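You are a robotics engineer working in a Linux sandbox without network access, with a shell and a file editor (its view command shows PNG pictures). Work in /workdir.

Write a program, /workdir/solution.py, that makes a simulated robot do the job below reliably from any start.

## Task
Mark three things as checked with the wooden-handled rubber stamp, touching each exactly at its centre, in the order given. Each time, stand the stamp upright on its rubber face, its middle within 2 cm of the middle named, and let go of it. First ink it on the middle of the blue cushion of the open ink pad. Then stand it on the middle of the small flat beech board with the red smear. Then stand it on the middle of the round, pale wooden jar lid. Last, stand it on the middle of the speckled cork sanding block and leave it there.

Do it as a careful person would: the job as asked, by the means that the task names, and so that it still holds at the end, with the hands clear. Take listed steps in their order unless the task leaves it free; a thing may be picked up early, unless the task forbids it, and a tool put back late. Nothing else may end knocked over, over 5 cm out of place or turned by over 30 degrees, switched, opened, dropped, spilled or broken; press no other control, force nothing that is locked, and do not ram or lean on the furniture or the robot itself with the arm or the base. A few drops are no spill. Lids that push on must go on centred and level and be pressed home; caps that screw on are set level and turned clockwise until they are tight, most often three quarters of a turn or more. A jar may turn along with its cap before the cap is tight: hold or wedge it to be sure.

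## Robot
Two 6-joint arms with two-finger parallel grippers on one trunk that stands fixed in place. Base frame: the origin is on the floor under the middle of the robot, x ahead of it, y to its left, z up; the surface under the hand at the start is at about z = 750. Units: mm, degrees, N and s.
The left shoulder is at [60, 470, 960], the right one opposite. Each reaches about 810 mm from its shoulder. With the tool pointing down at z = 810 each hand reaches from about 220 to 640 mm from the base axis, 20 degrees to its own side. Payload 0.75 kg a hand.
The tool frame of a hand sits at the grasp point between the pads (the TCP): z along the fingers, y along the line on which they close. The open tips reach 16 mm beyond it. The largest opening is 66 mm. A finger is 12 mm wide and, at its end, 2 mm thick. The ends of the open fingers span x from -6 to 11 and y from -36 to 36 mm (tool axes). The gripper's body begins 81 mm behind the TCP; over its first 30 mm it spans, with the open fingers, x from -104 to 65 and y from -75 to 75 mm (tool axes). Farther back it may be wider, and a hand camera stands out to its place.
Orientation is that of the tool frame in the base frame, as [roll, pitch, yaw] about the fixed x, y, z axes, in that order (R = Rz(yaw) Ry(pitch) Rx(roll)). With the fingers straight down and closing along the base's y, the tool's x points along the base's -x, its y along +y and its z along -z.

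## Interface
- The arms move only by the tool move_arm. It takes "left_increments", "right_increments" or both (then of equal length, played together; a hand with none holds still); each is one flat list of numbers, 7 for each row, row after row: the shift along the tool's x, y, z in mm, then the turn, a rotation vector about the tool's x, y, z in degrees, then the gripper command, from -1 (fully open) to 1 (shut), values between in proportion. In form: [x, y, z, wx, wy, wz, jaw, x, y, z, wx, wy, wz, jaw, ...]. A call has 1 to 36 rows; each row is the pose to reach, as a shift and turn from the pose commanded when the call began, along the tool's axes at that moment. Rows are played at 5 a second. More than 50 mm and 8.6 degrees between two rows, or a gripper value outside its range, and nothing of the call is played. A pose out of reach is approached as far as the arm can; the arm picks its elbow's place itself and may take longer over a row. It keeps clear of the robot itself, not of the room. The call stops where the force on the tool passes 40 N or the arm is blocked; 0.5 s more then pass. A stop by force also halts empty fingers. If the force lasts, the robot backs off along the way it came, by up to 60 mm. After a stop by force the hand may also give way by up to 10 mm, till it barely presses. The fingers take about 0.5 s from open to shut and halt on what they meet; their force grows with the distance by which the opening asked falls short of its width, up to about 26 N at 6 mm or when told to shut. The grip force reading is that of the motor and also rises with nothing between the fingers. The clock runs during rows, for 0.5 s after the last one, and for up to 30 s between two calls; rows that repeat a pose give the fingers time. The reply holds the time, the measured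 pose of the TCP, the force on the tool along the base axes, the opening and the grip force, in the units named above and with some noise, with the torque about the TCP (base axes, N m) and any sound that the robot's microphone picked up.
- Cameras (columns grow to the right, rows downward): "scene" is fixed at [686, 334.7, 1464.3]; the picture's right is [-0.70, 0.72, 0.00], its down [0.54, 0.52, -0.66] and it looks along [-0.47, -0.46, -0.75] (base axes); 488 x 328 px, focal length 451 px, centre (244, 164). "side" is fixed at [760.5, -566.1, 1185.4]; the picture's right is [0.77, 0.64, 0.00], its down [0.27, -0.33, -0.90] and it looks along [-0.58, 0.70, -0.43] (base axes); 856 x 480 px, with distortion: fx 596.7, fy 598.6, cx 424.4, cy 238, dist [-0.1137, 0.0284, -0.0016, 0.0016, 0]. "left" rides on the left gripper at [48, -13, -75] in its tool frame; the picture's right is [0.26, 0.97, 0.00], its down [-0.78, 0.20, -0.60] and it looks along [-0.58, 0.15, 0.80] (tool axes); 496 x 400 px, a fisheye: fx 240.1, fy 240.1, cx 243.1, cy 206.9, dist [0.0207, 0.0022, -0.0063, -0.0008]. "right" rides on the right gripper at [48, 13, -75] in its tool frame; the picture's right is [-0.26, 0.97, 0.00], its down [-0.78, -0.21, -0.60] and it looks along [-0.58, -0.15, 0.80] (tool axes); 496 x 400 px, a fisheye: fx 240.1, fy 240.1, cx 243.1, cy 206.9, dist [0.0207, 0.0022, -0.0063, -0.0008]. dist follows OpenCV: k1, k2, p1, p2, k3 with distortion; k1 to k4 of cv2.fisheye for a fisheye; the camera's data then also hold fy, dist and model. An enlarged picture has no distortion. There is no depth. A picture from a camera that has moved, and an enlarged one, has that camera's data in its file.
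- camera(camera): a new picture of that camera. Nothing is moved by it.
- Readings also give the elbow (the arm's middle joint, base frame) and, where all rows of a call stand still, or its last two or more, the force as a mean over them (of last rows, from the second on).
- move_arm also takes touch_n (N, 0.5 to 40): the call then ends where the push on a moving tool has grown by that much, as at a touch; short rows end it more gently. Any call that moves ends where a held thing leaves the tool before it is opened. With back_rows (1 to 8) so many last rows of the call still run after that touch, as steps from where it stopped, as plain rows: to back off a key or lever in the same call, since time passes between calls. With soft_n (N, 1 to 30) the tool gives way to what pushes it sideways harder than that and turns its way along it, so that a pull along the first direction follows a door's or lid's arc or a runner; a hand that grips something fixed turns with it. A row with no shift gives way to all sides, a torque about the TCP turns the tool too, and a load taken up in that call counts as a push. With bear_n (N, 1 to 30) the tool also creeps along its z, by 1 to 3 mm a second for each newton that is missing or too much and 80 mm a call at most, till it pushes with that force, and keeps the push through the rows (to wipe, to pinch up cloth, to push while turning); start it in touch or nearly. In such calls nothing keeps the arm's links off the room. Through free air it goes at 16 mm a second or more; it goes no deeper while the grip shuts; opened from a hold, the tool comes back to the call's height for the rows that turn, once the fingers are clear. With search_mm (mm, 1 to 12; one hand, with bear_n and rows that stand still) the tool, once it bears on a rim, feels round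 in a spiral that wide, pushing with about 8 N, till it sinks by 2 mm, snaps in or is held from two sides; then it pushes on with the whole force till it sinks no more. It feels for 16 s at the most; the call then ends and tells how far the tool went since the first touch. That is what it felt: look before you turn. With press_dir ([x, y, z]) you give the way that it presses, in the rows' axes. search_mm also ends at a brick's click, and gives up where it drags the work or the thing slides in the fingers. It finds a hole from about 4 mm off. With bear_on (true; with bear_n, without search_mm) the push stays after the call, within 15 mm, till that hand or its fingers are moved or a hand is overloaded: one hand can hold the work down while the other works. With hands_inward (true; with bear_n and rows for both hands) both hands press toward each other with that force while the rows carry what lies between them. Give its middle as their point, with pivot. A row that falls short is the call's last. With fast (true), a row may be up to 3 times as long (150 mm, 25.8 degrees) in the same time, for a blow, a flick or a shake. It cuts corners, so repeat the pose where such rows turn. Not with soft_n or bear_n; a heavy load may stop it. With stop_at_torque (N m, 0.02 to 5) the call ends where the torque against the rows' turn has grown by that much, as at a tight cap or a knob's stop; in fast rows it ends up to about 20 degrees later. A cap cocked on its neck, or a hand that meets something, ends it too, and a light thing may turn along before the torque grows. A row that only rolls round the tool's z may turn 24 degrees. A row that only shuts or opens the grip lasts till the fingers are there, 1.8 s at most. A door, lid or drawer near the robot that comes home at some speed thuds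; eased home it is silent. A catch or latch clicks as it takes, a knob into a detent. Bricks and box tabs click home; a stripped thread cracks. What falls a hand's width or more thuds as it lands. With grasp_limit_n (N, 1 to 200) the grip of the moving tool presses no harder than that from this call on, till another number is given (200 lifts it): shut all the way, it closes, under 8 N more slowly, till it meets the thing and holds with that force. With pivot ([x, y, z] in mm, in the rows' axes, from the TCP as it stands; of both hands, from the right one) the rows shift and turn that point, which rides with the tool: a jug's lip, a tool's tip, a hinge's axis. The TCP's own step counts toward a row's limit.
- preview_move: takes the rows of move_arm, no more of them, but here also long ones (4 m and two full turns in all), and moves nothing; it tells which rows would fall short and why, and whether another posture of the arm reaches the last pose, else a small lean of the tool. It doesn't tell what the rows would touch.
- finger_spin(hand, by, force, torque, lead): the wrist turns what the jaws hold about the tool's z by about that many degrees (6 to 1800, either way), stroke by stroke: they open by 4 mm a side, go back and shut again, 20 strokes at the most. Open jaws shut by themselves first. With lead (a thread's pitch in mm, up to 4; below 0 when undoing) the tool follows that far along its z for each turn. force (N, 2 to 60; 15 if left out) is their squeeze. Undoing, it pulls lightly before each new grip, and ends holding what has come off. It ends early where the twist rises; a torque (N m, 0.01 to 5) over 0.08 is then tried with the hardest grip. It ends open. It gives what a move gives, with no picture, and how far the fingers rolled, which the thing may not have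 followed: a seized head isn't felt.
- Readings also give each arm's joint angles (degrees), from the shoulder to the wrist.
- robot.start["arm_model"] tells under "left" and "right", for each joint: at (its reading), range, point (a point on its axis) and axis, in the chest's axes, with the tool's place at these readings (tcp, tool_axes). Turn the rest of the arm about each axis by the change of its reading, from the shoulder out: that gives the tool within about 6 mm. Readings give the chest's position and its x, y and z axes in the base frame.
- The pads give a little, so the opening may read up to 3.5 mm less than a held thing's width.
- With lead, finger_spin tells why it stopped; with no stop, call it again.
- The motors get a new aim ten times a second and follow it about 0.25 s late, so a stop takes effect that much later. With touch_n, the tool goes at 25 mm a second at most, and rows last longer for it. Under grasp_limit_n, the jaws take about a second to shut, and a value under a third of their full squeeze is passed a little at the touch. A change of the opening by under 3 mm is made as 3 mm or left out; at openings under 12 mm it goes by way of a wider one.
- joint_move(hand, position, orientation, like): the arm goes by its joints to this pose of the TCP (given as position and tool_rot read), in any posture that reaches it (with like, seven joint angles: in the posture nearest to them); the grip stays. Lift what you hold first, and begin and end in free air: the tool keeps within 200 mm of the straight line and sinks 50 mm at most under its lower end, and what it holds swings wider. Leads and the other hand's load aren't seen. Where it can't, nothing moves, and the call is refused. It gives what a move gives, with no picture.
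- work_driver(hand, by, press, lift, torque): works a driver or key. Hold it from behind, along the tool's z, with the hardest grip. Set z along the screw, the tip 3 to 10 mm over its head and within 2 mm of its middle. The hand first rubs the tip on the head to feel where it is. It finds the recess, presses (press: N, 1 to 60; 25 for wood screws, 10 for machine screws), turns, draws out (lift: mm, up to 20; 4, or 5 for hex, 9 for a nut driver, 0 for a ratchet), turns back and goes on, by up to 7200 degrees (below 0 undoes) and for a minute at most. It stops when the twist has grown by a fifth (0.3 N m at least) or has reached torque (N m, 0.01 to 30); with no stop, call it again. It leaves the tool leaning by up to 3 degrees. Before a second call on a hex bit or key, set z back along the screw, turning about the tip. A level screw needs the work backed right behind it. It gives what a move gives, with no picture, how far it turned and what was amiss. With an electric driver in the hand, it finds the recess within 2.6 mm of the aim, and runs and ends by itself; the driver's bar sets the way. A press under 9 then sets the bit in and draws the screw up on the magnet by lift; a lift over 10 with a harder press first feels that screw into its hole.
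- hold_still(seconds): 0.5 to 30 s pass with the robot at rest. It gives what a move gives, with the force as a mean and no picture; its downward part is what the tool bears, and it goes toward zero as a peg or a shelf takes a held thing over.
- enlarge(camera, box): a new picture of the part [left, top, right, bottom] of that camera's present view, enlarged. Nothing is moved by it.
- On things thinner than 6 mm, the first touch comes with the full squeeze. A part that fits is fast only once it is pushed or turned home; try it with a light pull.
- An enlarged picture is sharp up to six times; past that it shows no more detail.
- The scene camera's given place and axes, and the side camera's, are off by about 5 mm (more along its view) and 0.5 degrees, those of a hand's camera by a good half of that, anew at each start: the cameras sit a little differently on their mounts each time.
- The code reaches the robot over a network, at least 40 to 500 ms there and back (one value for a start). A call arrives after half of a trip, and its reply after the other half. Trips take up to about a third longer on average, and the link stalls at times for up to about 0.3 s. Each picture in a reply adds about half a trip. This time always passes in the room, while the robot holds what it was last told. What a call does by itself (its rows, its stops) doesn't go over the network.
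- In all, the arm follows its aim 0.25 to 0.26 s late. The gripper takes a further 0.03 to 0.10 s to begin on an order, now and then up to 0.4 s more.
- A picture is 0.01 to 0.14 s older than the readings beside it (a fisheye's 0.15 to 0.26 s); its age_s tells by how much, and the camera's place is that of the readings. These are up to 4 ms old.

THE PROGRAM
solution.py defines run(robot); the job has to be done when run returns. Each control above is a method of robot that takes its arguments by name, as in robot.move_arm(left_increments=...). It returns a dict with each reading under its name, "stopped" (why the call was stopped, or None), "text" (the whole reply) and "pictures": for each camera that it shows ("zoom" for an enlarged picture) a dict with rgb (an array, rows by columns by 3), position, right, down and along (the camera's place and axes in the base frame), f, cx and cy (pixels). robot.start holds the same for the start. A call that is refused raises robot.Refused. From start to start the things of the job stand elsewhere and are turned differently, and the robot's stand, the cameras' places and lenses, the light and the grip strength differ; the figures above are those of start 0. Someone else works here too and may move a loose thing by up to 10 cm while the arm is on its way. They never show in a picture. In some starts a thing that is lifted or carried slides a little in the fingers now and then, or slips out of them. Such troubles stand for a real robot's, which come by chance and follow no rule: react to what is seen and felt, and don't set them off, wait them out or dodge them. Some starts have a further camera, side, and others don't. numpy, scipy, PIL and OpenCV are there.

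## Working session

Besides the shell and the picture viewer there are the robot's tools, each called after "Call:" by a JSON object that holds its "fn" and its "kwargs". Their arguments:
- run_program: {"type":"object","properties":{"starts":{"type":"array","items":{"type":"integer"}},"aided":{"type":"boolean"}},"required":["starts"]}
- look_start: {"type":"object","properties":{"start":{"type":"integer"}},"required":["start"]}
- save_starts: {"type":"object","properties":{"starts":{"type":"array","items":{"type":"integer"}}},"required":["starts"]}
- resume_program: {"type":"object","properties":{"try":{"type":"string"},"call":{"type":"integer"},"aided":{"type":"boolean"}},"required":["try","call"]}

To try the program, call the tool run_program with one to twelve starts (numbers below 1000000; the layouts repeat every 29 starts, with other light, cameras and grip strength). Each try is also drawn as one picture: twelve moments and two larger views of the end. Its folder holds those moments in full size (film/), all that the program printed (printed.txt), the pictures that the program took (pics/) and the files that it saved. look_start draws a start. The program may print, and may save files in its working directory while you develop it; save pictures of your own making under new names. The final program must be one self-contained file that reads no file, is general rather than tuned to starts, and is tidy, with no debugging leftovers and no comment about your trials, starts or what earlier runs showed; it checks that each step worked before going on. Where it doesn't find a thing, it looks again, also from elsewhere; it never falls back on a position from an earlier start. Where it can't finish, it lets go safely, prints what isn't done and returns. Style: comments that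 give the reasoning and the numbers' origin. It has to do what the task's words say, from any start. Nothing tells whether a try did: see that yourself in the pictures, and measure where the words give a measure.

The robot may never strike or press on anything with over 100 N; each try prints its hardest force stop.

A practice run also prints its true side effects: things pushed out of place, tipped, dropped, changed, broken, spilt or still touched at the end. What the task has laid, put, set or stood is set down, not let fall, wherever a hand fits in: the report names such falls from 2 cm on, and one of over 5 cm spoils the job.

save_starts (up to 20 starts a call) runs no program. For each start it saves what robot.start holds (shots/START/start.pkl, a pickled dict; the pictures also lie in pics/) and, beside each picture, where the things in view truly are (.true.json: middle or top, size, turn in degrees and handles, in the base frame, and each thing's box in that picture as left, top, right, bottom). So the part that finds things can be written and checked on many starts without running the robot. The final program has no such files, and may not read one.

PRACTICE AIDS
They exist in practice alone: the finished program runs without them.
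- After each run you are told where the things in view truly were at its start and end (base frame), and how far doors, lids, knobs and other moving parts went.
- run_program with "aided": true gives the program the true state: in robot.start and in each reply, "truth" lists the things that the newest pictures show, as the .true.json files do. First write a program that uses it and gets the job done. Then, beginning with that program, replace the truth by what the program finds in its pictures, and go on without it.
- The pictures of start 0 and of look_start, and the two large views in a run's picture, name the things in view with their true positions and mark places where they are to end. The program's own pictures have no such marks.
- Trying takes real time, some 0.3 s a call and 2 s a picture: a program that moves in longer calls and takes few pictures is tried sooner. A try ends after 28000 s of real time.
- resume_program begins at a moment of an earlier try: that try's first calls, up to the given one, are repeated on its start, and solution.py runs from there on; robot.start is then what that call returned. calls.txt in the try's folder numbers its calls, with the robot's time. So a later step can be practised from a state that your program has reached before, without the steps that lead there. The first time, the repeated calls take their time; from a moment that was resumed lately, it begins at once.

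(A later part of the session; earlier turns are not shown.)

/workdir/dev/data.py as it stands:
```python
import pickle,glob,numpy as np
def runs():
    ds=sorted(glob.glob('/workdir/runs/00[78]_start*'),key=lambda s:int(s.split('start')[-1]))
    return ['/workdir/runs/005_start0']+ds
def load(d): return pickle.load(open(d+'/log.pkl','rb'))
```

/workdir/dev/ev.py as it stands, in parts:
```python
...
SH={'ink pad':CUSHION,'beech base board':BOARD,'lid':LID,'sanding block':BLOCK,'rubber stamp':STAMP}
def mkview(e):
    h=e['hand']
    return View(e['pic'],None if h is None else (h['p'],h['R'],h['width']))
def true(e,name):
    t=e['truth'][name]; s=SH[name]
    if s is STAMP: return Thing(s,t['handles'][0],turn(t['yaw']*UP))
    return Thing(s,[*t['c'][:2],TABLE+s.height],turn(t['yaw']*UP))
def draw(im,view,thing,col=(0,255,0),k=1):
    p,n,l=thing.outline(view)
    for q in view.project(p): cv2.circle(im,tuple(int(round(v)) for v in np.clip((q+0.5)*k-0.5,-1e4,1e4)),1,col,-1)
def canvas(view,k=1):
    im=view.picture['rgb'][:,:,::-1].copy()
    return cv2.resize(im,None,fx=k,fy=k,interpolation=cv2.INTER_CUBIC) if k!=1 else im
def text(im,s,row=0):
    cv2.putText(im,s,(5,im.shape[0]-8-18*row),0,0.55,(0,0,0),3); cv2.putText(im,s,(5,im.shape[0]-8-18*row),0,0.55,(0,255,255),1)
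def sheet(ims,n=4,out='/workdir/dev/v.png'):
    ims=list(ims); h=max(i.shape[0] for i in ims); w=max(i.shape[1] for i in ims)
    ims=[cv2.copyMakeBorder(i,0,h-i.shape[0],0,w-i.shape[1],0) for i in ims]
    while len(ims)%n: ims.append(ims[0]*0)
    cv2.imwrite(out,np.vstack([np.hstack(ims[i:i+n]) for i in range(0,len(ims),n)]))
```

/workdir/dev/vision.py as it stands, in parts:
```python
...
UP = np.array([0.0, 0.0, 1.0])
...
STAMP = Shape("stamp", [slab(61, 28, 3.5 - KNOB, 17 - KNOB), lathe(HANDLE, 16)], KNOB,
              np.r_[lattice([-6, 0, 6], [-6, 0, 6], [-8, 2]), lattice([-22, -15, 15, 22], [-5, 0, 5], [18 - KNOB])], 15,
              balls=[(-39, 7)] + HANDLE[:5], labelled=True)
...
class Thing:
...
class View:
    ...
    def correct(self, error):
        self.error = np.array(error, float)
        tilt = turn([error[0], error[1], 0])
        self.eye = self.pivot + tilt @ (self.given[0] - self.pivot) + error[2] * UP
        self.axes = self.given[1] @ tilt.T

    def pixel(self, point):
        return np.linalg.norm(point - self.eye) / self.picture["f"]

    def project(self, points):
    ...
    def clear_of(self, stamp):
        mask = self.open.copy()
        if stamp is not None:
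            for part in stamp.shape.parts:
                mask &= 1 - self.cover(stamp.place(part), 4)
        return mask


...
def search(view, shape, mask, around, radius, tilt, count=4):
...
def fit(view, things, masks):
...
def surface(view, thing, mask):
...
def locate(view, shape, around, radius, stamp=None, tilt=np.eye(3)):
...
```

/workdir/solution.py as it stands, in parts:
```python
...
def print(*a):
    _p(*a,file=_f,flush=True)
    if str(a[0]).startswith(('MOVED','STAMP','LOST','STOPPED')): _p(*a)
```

View /workdir/dev/v.png

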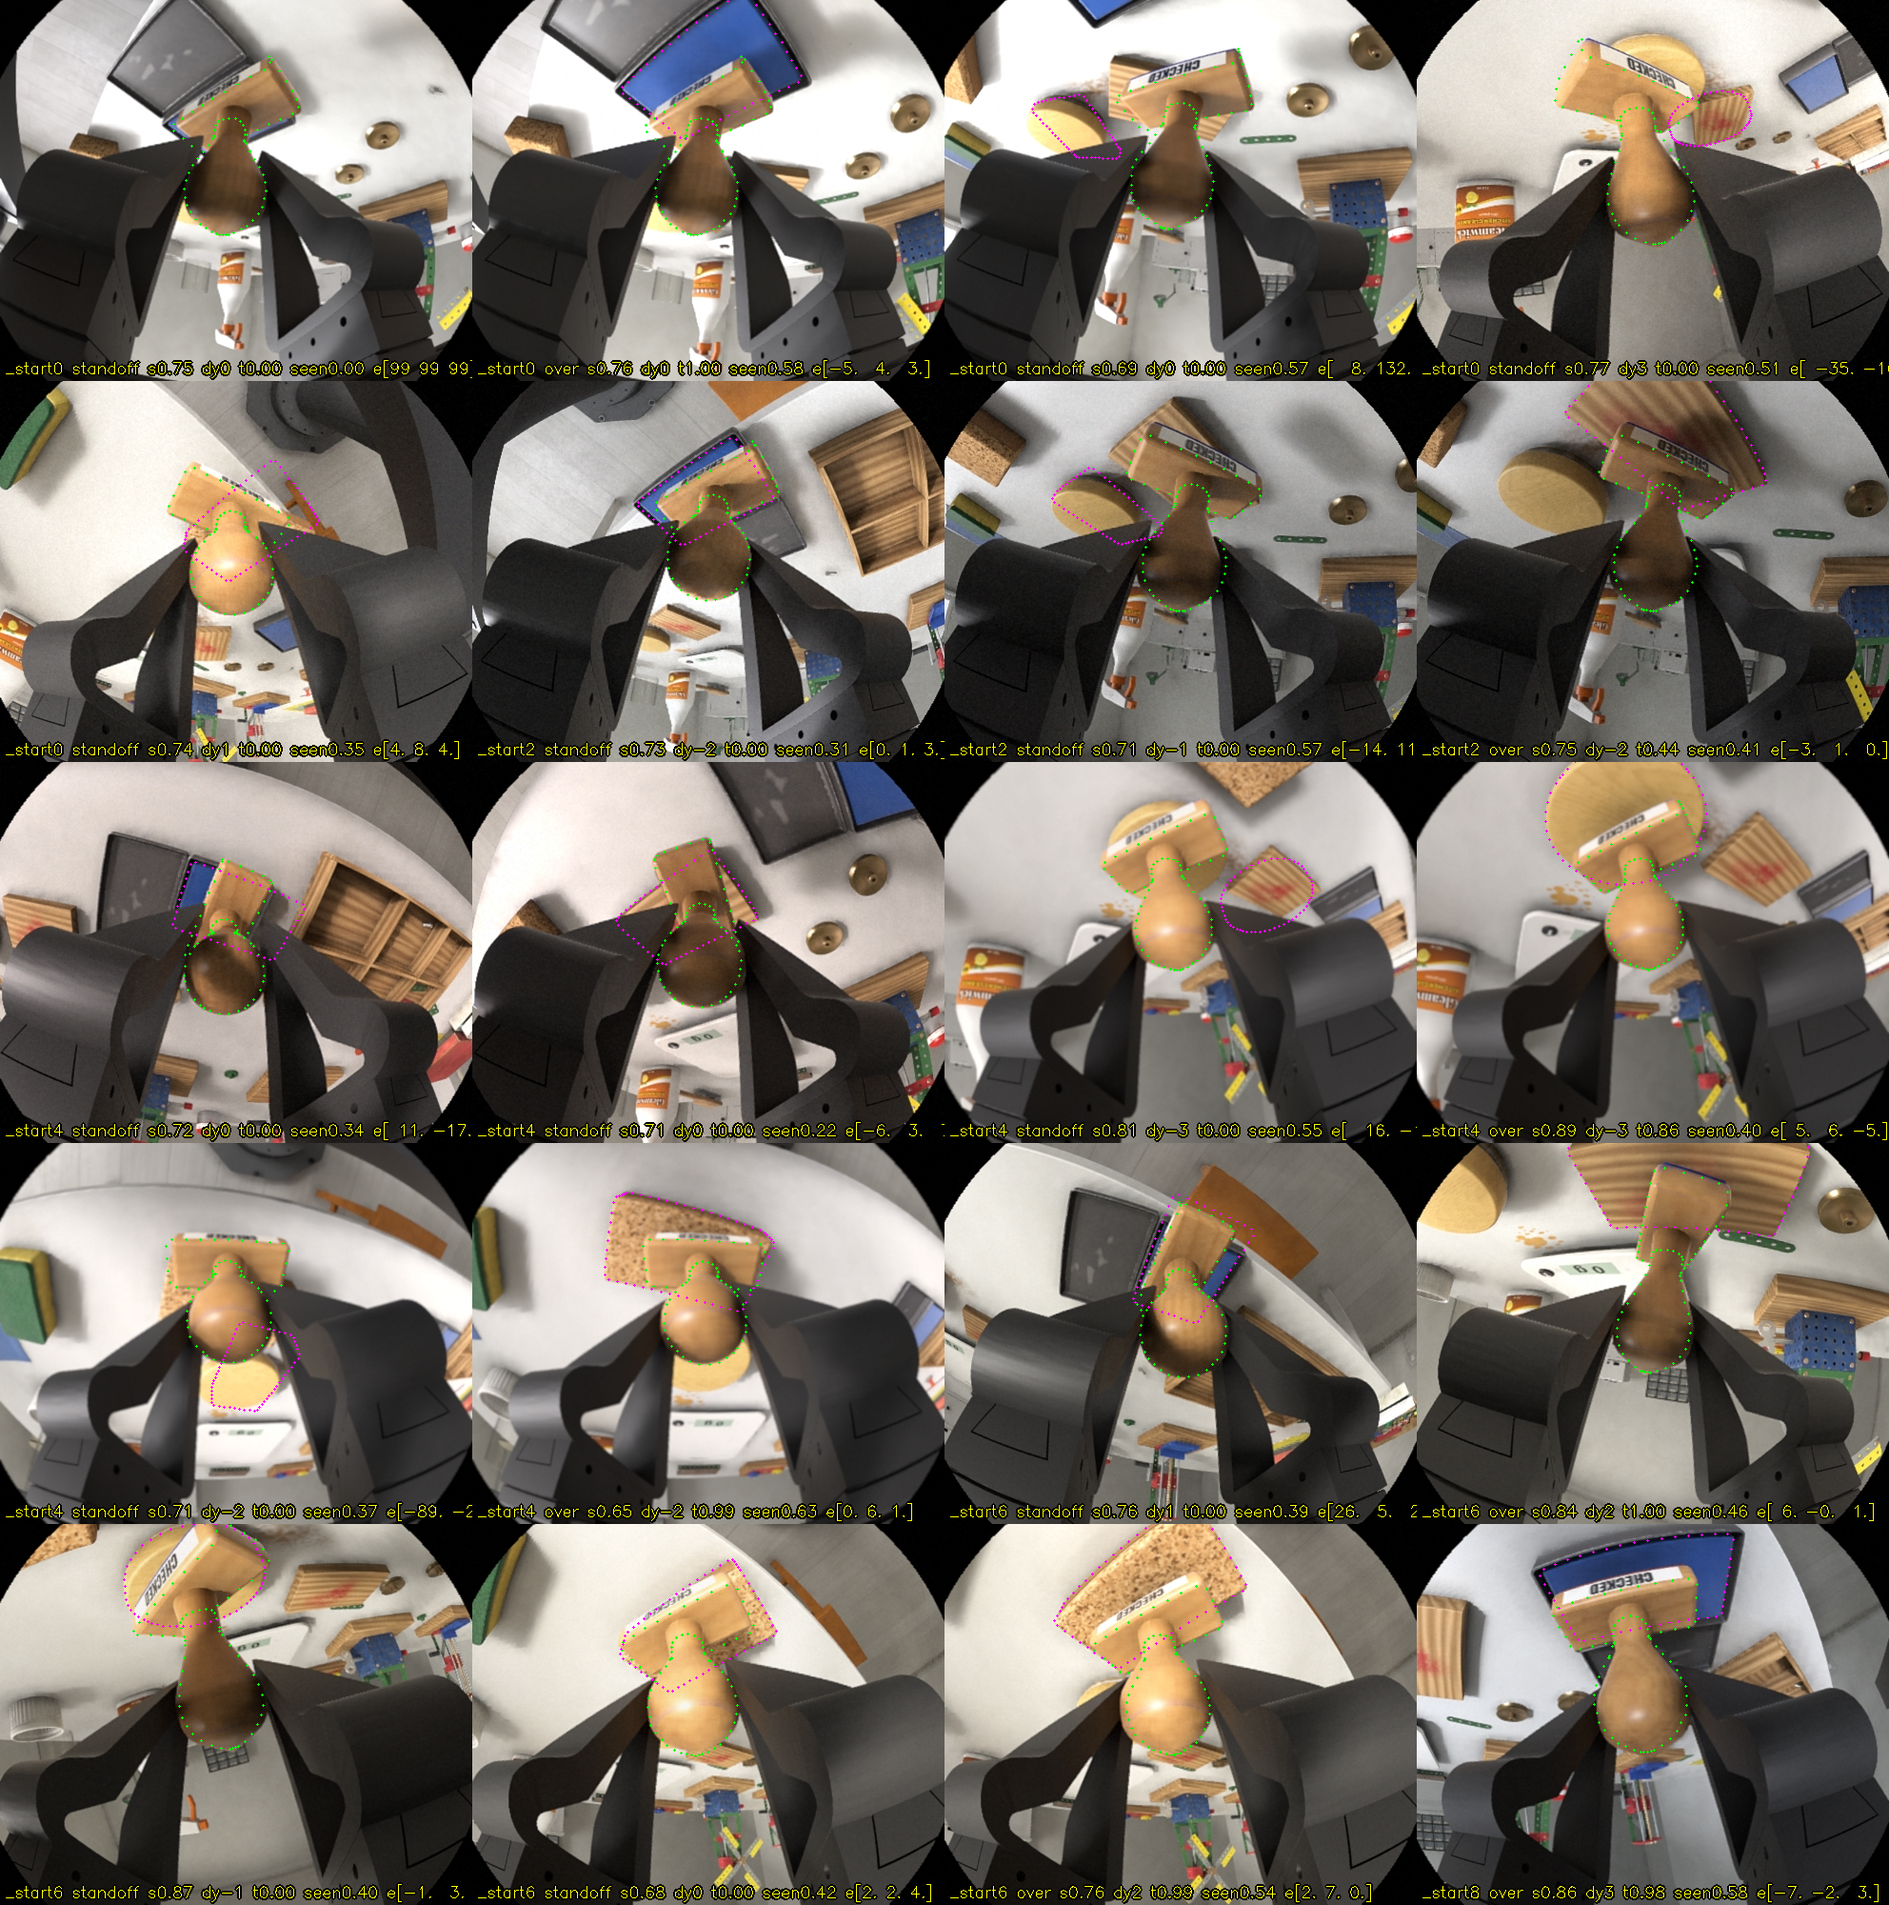

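```bash
cd /workdir/dev; cat > t13.py <<'EOF'
from ev import *
import pickle
R=[]
E=[(d,i,e) for d in runs() for i,e in enumerate(load(d)) if e['tag'] in('survey',) or(e['tag'] in('far','over') )]
for d,i,e in E[int(sys.argv[1])::2]:
    v=mkview(e); st=None
    if e['tag']!='survey':
        tt=true(e,'rubber stamp'); st=locate(v,STAMP,tt.position,15); v.correct([0,0,0])
    for name,s in SH.items():
        if s is STAMP and e['tag']=='over': continue
        tt=true(e,name); mask=v.open if s is STAMP else v.clear_of(st)
        c=np.r_[430,0,tt.position[2]] if e['tag']=='survey' else tt.position
        for t in search(v,s,mask,c,330 if e['tag']=='survey' else 140,np.eye(3),5):
            v.correct([0,0,0]); fit(v,[t],[mask]); sf=surface(v,t,mask)
            R.append(dict(run=d,i=i,tag=e['tag'],cam=e['cam'],name=s.name,score=t.score*sf,seen=t.seen,pixel=v.pixel(t.position),d=np.linalg.norm(t.position-tt.position),pos=t.position,axes=t.axes,err=v.error))
        v.correct([0,0,0])
pickle.dump(R,open('fp%s.pkl'%sys.argv[1],'wb'))
EOF
cat > t14.py <<'EOF'
from ev import *
import pickle
R=sum((pickle.load(open('fp%s.pkl'%k,'rb')) for k in '01'),[])
np.set_printoptions(precision=2); ims=[]
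for s in SH.values():
    for nm,sel in(('hand survey',lambda r:r['tag']=='survey' and r['cam'] in('left','right')),('fixed',lambda r:r['cam'] in('scene','side')),('close',lambda r:r['tag']!='survey')):
        Q=[r for r in R if r['name']==s.name and sel(r)]; best={}
        for r in Q:
            if r['d']<55: best[r['run'],r['i']]=max(best.get((r['run'],r['i']),0),r['score'])
        F=sorted([r for r in Q if r['d']>=55],key=lambda r:-r['score'])
        print(s.name.ljust(12),nm.ljust(11),'true n=%d'%len(best),np.percentile(list(best.values()),[5,25,50]),'false',[(round(r['score'],2),round(r['seen'],2),round(r['pixel'],1)) for r in F[:4] if r['score']>0.2])
        for r in F[:3]:
            if r['score']>(0.4 if s is STAMP else 0.5):
                e=load(r['run'])[r['i']]; v=mkview(e); v.correct(r['err']); im=canvas(v); draw(im,v,Thing(s,r['pos'],r['axes'])); text(im,'%s %.2f d%d'%(s.name,r['score'],r['d'])); ims.append(cv2.resize(im,None,fx=496/im.shape[1],fy=496/im.shape[1]))
sheet(ims[:16])
EOF
export OMP_NUM_THREADS=1; time (python3 t13.py 0 & python3 t13.py 1; wait); python3 t14.py | sed 's/np.float64//g'
```

```text
blue cushion hand survey true n=31 [0.05 0.97 1.  ] false [((0.93), (1.0), (2.4)), ((0.88), (1.0), (2.4)), ((0.84), (1.0), (2.4)), ((0.83), (1.0), (2.3))]
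blue cushion fixed       true n=38 [0.9 1.  1. ] false [((0.88), (0.48), (2.5)), ((0.78), (0.52), (2.5)), ((0.76), (0.78), (2.4)), ((0.73), (1.0), (2.5))]
blue cushion close       true n=97 [0.   0.96 1.  ] false [((0.59), (0.3), (1.3)), ((0.5), (0.23), (1.5)), ((0.39), (0.6), (1.5))]
beech board  hand survey true n=29 [0.   0.94 1.  ] false [((0.79), (0.71), (2.2)), ((0.73), (0.54), (2.8)), ((0.64), (0.43), (2.6)), ((0.64), (0.41), (1.7))]
beech board  fixed       true n=34 [0.86 0.97 1.  ] false [((0.98), (0.46), (1.7)), ((0.78), (0.43), (1.1)), ((0.76), (1.0), (1.9)), ((0.73), (1.0), (1.9))]
beech board  close       true n=126 [0.47 0.97 1.  ] false [((0.81), (0.39), (2.0)), ((0.74), (0.55), (2.2)), ((0.72), (0.41), (1.7)), ((0.71), (0.57), (2.2))]
jar lid      hand survey true n=19 [0.98 0.99 0.99] false [((0.39), (0.44), (1.7)), ((0.38), (0.59), (1.7))]
jar lid      fixed       true n=35 [0.53 0.98 0.99] false [((0.36), (1.0), (2.0))]
jar lid      close       true n=109 [0.   0.86 0.99] false [((0.51), (0.28), (2.3)), ((0.28), (0.64), (1.3))]
cork block   hand survey true n=34 [0.   0.91 1.  ] false [((0.83), (0.38), (2.7)), ((0.74), (0.45), (2.2)), ((0.73), (0.5), (2.2)), ((0.72), (0.5), (2.3))]
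cork block   fixed       true n=38 [0.82 0.99 1.  ] false [((0.77), (0.61), (1.0)), ((0.75), (0.59), (1.0)), ((0.73), (0.6), (1.0)), ((0.72), (0.57), (1.0))]
cork block   close       true n=59 [0.   0.83 1.  ] false [((0.65), (0.76), (1.9)), ((0.57), (0.35), (1.9)), ((0.55), (0.64), (2.0)), ((0.53), (0.33), (1.8))]
stamp        hand survey true n=26 [0.52 0.76 0.82] false [((0.71), (0.54), (2.2)), ((0.7), (0.55), (2.2)), ((0.66), (1.0), (1.5)), ((0.66), (1.0), (1.2))]
stamp        fixed       true n=34 [0.42 0.56 0.66] false [((0.75), (1.0), (2.6)), ((0.74), (1.0), (2.6)), ((0.72), (1.0), (2.6)), ((0.72), (1.0), (2.4))]
stamp        close       true n=76 [0.61 0.67 0.72] false [((0.56), (0.45), (0.6)), ((0.55), (0.49), (1.0)), ((0.53), (0.58), (0.6)), ((0.52), (0.66), (1.0))]
real	2m4.246s
user	3m52.615s
sys	0m1.279s
```

View /workdir/dev/v.png

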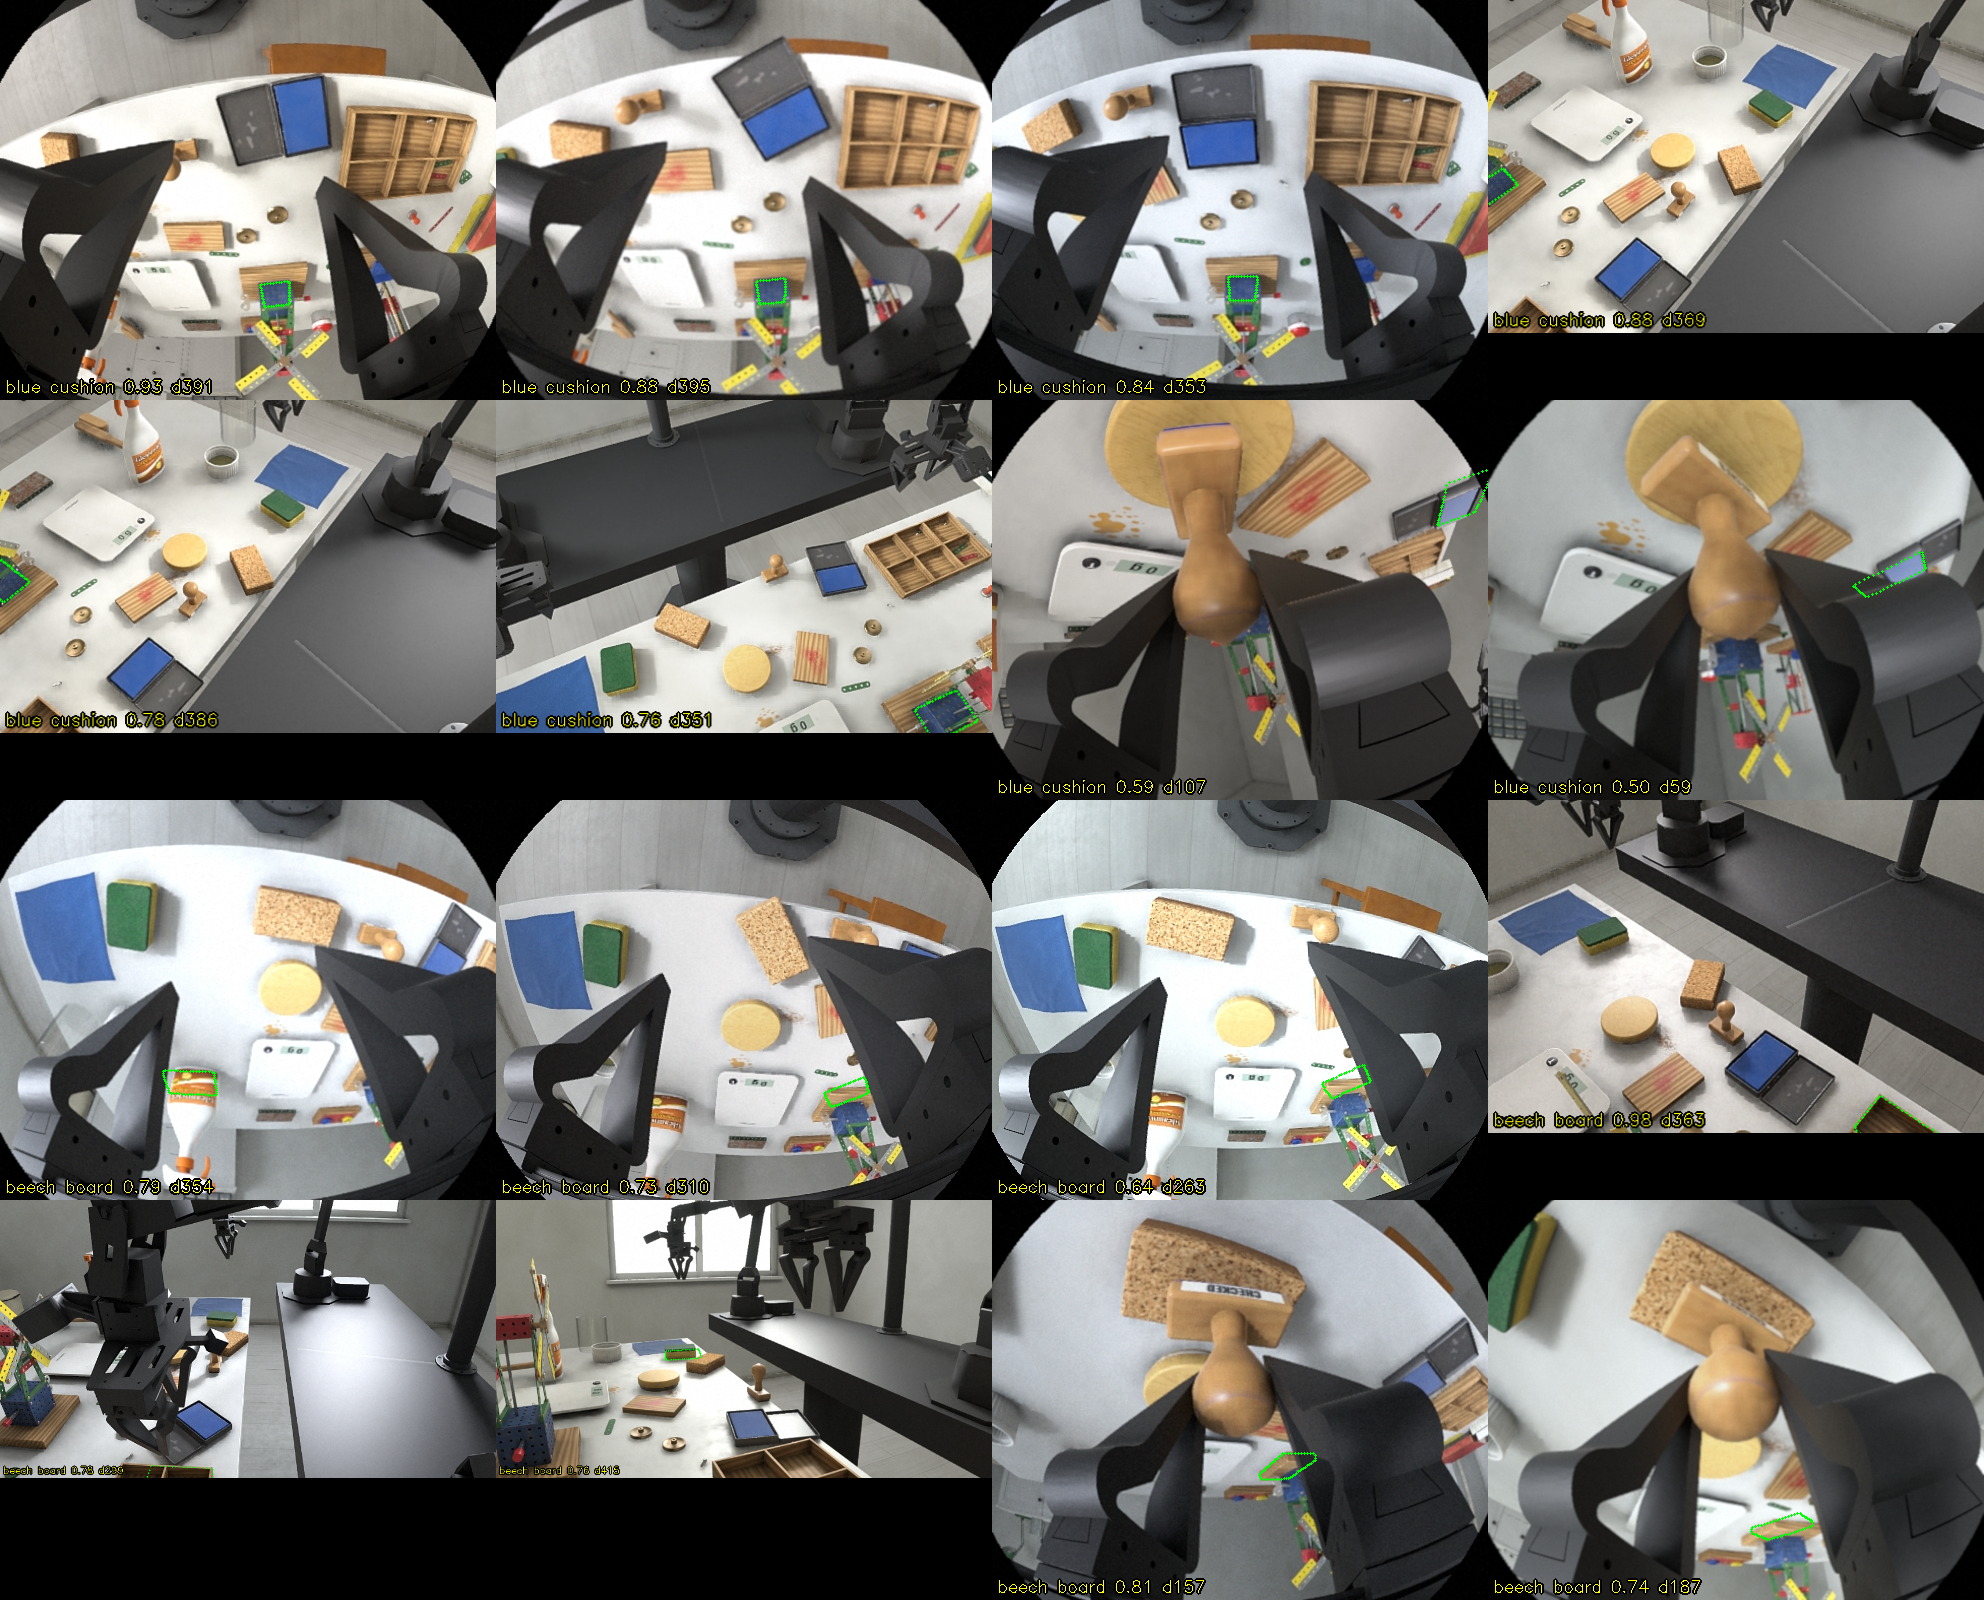

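```bash
cd /workdir/dev; cat > t15.py <<'EOF'
from ev import *
import pickle
R=sum((pickle.load(open('fp%s.pkl'%k,'rb')) for k in '01'),[])
ims=[]
for sel,n in((lambda r:r['tag']=='survey' and r['cam'] in('left','right') and r['pixel']<1.9,12),(lambda r:r['cam'] in('scene','side') and r['pixel']<1.9,6),(lambda r:r['tag']=='far',6)):
    F=sorted([r for r in R if r['name']=='stamp' and sel(r) and r['d']>=55],key=lambda r:-r['score'])
    for r in F[:n]:
        e=load(r['run'])[r['i']]; v=mkview(e); v.correct(r['err']); k=max(2,2.5*r['pixel']); im=canvas(v,k); t=Thing(STAMP,r['pos'],r['axes']); draw(im,v,t,k=k)
        im=cv2.getRectSubPix(im,(320,320),tuple(np.clip(v.project(t.position-25*UP),0,np.array(v.open.shape[::-1])-1)*k)); text(im,'%.2f seen%.2f px%.1f'%(r['score'],r['seen'],r['pixel'])); ims.append(im)
sheet(ims,6)
EOF
python3 t15.py
```

```text
(no output)
```

View /workdir/dev/v.png

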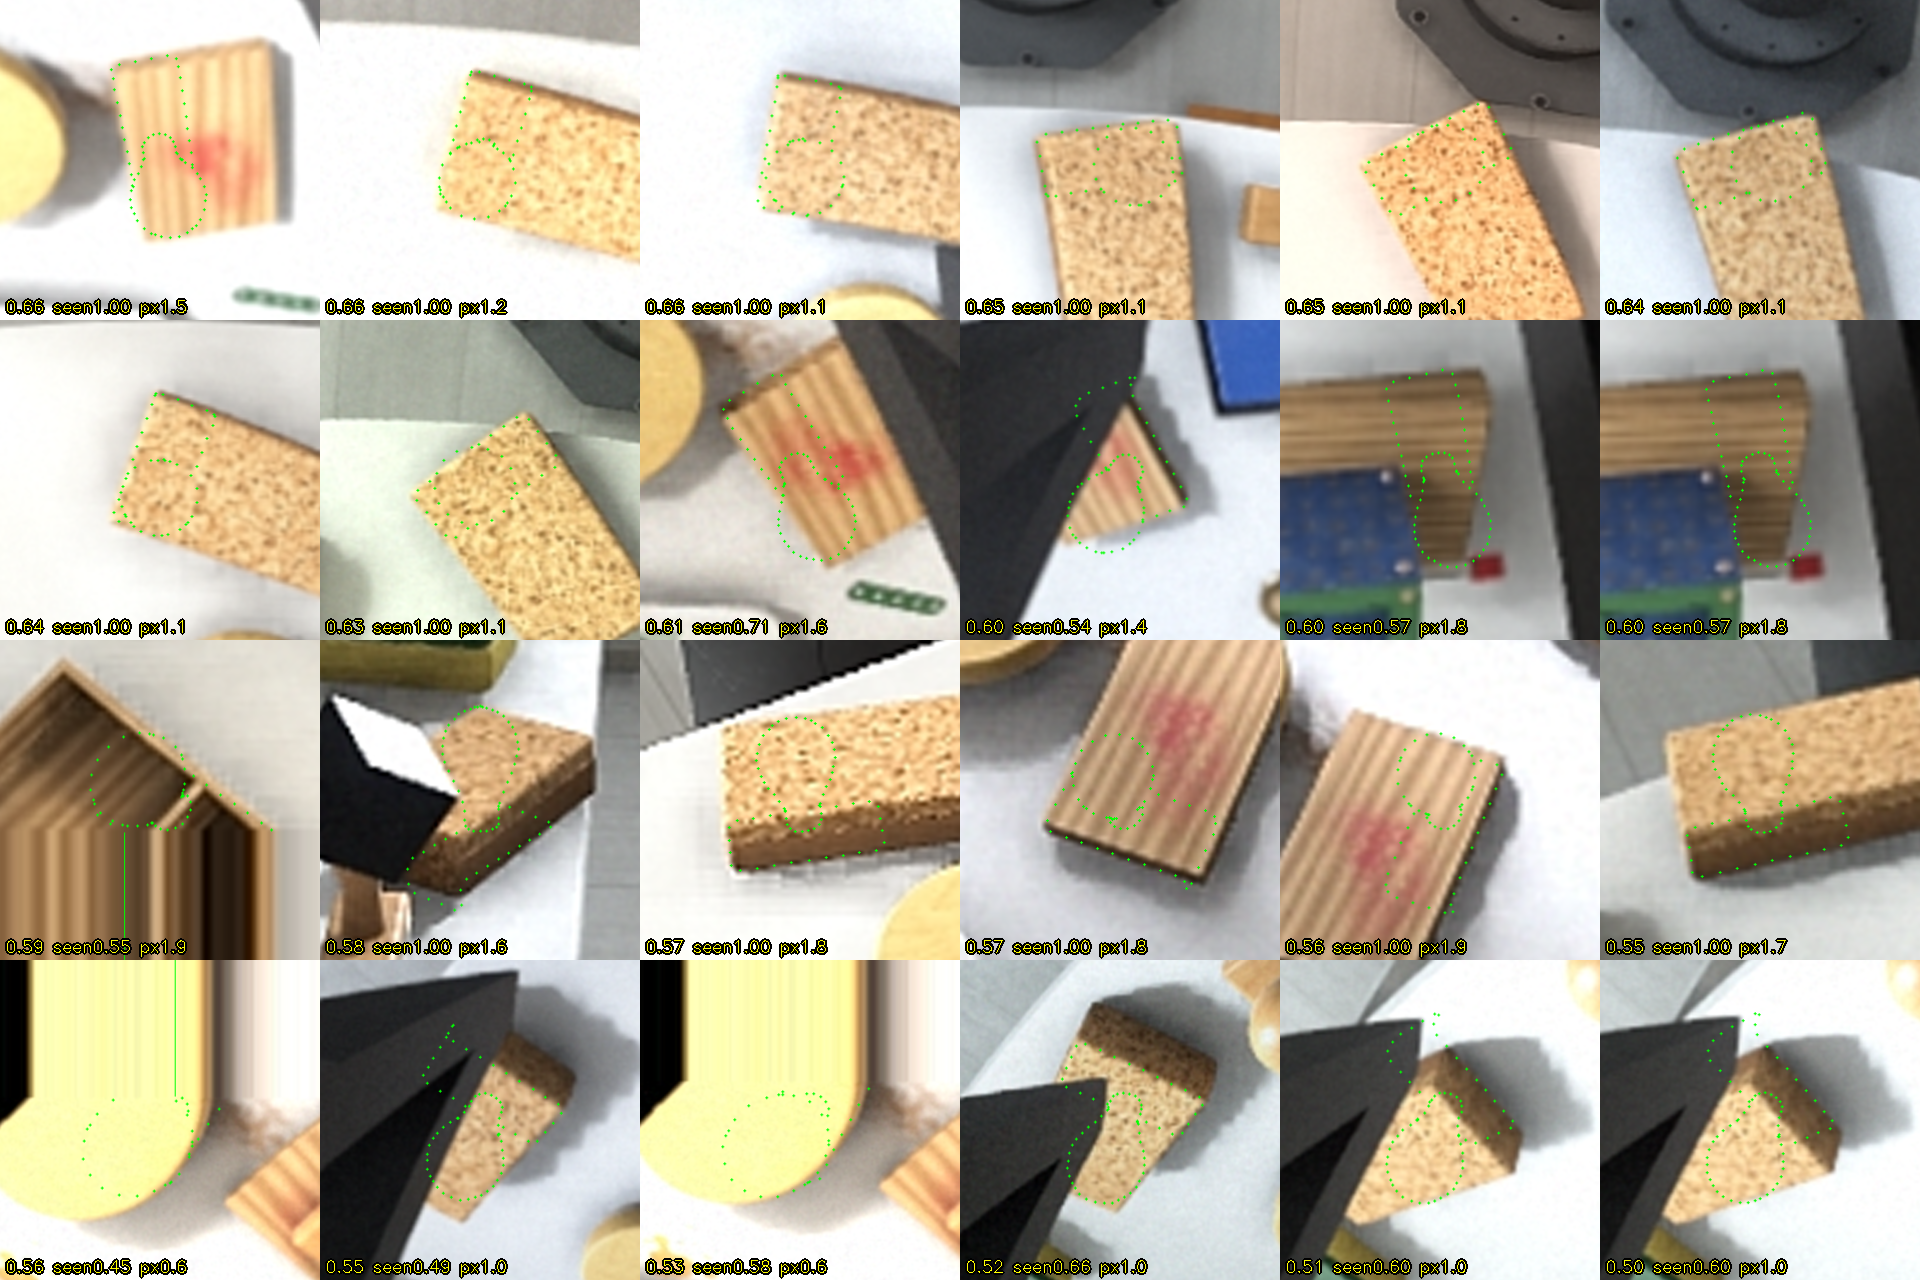

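```bash
cd /workdir; python3 - <<'EOF'
import re,glob,pickle,numpy as np
np.set_printoptions(precision=1,suppress=True,linewidth=200)
L=[]
for f in sorted(glob.glob('runs/008*/trace.txt')):
    cur=[]
    for l in open(f):
        if 'down [' in l: cur.append([float(x) for x in re.findall(r'-?\d+\.\d*',l)[:6]])
        elif l.startswith('open'):
            c=np.array(cur); o=[float(x) for x in re.findall(r'-?\d+\.\d*',l)]
            print(f[5:16],'z',c[:,2],'Fz',c[:,5],'xy',c[-1,:2],'open',np.array(o)-c[-1,:3]); cur=[]
P=np.array([[*(d:=pickle.load(open(f'shots/{s}/start.pkl','rb')))['left_position'],*d['right_position'],*d['left_tool_rot'],*d['right_tool_rot']] for s in range(40)])
print(P.min(0),P.max(0)); print(d['arm_model']['left']['range'])
EOF
```

```text
008_start13 z [-11.6 -13.9 -17.3 -17.8] Fz [6.  6.  5.2 8.9] xy [0.9 0.1] open [0. 0. 0.]
008_start13 z [ -9.8 -12.4 -16.6 -18.  -18.1] Fz [4.8 5.8 5.2 5.7 8.2] xy [ 0.7 -1.7] open [ 0.  -0.1  0. ]
008_start13 z [-11.6 -13.8 -13.9] Fz [5.9 6.5 7.8] xy [ 1.  -0.4] open [0.1 1.1 0.3]
008_start13 z [-10.8 -12.7 -16.  -18.1 -18.3] Fz [ 5.   5.4  6.4  6.8 10.8] xy [0.6 1.1] open [ 0.3 -0.1 -0.1]
008_start14 z [ -7.8 -11.1 -12.8 -16.9 -17.3] Fz [ 5.5  6.1  5.6  5.5 10.6] xy [ 0.6 -1.9] open [ 0.4 -0.1  0.1]
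008_start14 z [-11.3 -12.3 -14.9 -17.9 -18. ] Fz [5.4 5.9 6.  4.5 8.7] xy [-0.9 -0.8] open [-0.1  0.2 -0.1]
008_start14 z [-10.  -12.  -15.  -17.5 -18.1] Fz [5.1 4.7 6.3 6.5 8.3] xy [1. 1.] open [-0.2  0.6 -0.4]
008_start14 z [-13.  -14.9 -17.9 -18.1] Fz [5.9 5.9 5.6 9.7] xy [0.9 0.2] open [-0.2 -0.2 -2.7]
008_start15 z [-12.1 -15.6 -19.  -19.1] Fz [ 6.8  7.3  6.2 10.1] xy [-0.1  1.1] open [-1.3  0.8 -3. ]
008_start15 z [-12.2 -14.7 -17.2 -17.1] Fz [4.4 5.  6.2 8. ] xy [ 0.9 -2. ] open [-0.8  1.2 -3.2]
008_start15 z [-13.2 -15.4 -17.8 -17.9] Fz [5.  6.3 6.4 8.2] xy [-0.4  1.2] open [ 0.  -0.1 -0.1]
008_start15 z [ -9.3 -12.9 -16.1 -18.1 -18.4] Fz [ 5.2  5.9  7.1  6.2 11.1] xy [0.7 0.6] open [ 0.3 -0.4  0. ]
008_start16 z [-11.2 -13.3 -17.2 -19.5 -19.4] Fz [5.4 4.4 4.7 5.8 9.3] xy [ 0.8 -2.1] open [-0.7  1.  -4.7]
008_start16 z [-10.4 -12.4 -13.5 -14.8 -14.9] Fz [4.3 4.9 4.6 6.4 6.1] xy [-1.4 -3.4] open [-1.2  0.4 -6.1]
008_start16 z [-12.  -14.7 -16.8 -17.7] Fz [5.1 5.9 6.  8.3] xy [1.  0.3] open [ 0.1  0.  -0.1]
008_start16 z [ -8.  -11.  -14.5 -17.  -17.1] Fz [ 5.8  6.1  5.9  7.  10.9] xy [3.2 0.5] open [-0.3 -0.7 -4.3]
008_start17 z [ -9.4 -11.8 -16.1 -18.5 -19.9 -20.2] Fz [ 4.9  4.6  5.7  4.8  7.8 14.9] xy [ 2.6 -2.3] open [-1.5  0.9 -4.2]
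008_start17 z [-10.3 -13.8 -17.5 -17.5] Fz [4.9 3.9 4.7 6.6] xy [ 1.6 -1.2] open [-1.1 -0.2 -2.5]
008_start17 z [-10.5 -14.8 -17.9 -18. ] Fz [4.1 4.9 5.4 5.7] xy [-1.2 -1. ] open [0.3 0.3 0. ]
008_start17 z [-13.5 -16.3 -16.7] Fz [5.7 4.7 8.6] xy [ 0. -2.] open [ 0.1 -1.   0. ]
008_start18 z [-11.4 -15.3 -18.6 -19.1] Fz [ 5.8  5.8  7.  13. ] xy [0.3 0.1] open [-0.1  0.  -0.1]
008_start18 z [-12.  -13.1 -17.1 -17.1] Fz [4.9 4.5 4.4 7.9] xy [0.3 0. ] open [-0.1 -0.1 -0.1]
008_start18 z [-15.  -16.6 -16.7] Fz [5.7 6.5 7.8] xy [-3.2  3.2] open [-0.1  0.2  0.2]
008_start18 z [-10.1 -12.6 -16.  -16.2] Fz [ 5.6  5.8  7.3 10.5] xy [-0.2  3.2] open [ 0.3 -0.2  0.1]
[ 270.    34.1  961.3  270.7 -330.2  937.8  179.2   -0.7 -180.  -179.8   -0.7 -180. ] [ 399.6  276.2 1067.4  475.4  -53.4 1064.6  179.7   -0.3  180.  -179.2   -0.3  180. ]
[[-175.0, 175.0], [-104.0, 70.0], [0.0, 0.0], [2.0, 178.0], [-175.0, 175.0], [-105.0, 126.0], [-175.0, 175.0]]
```

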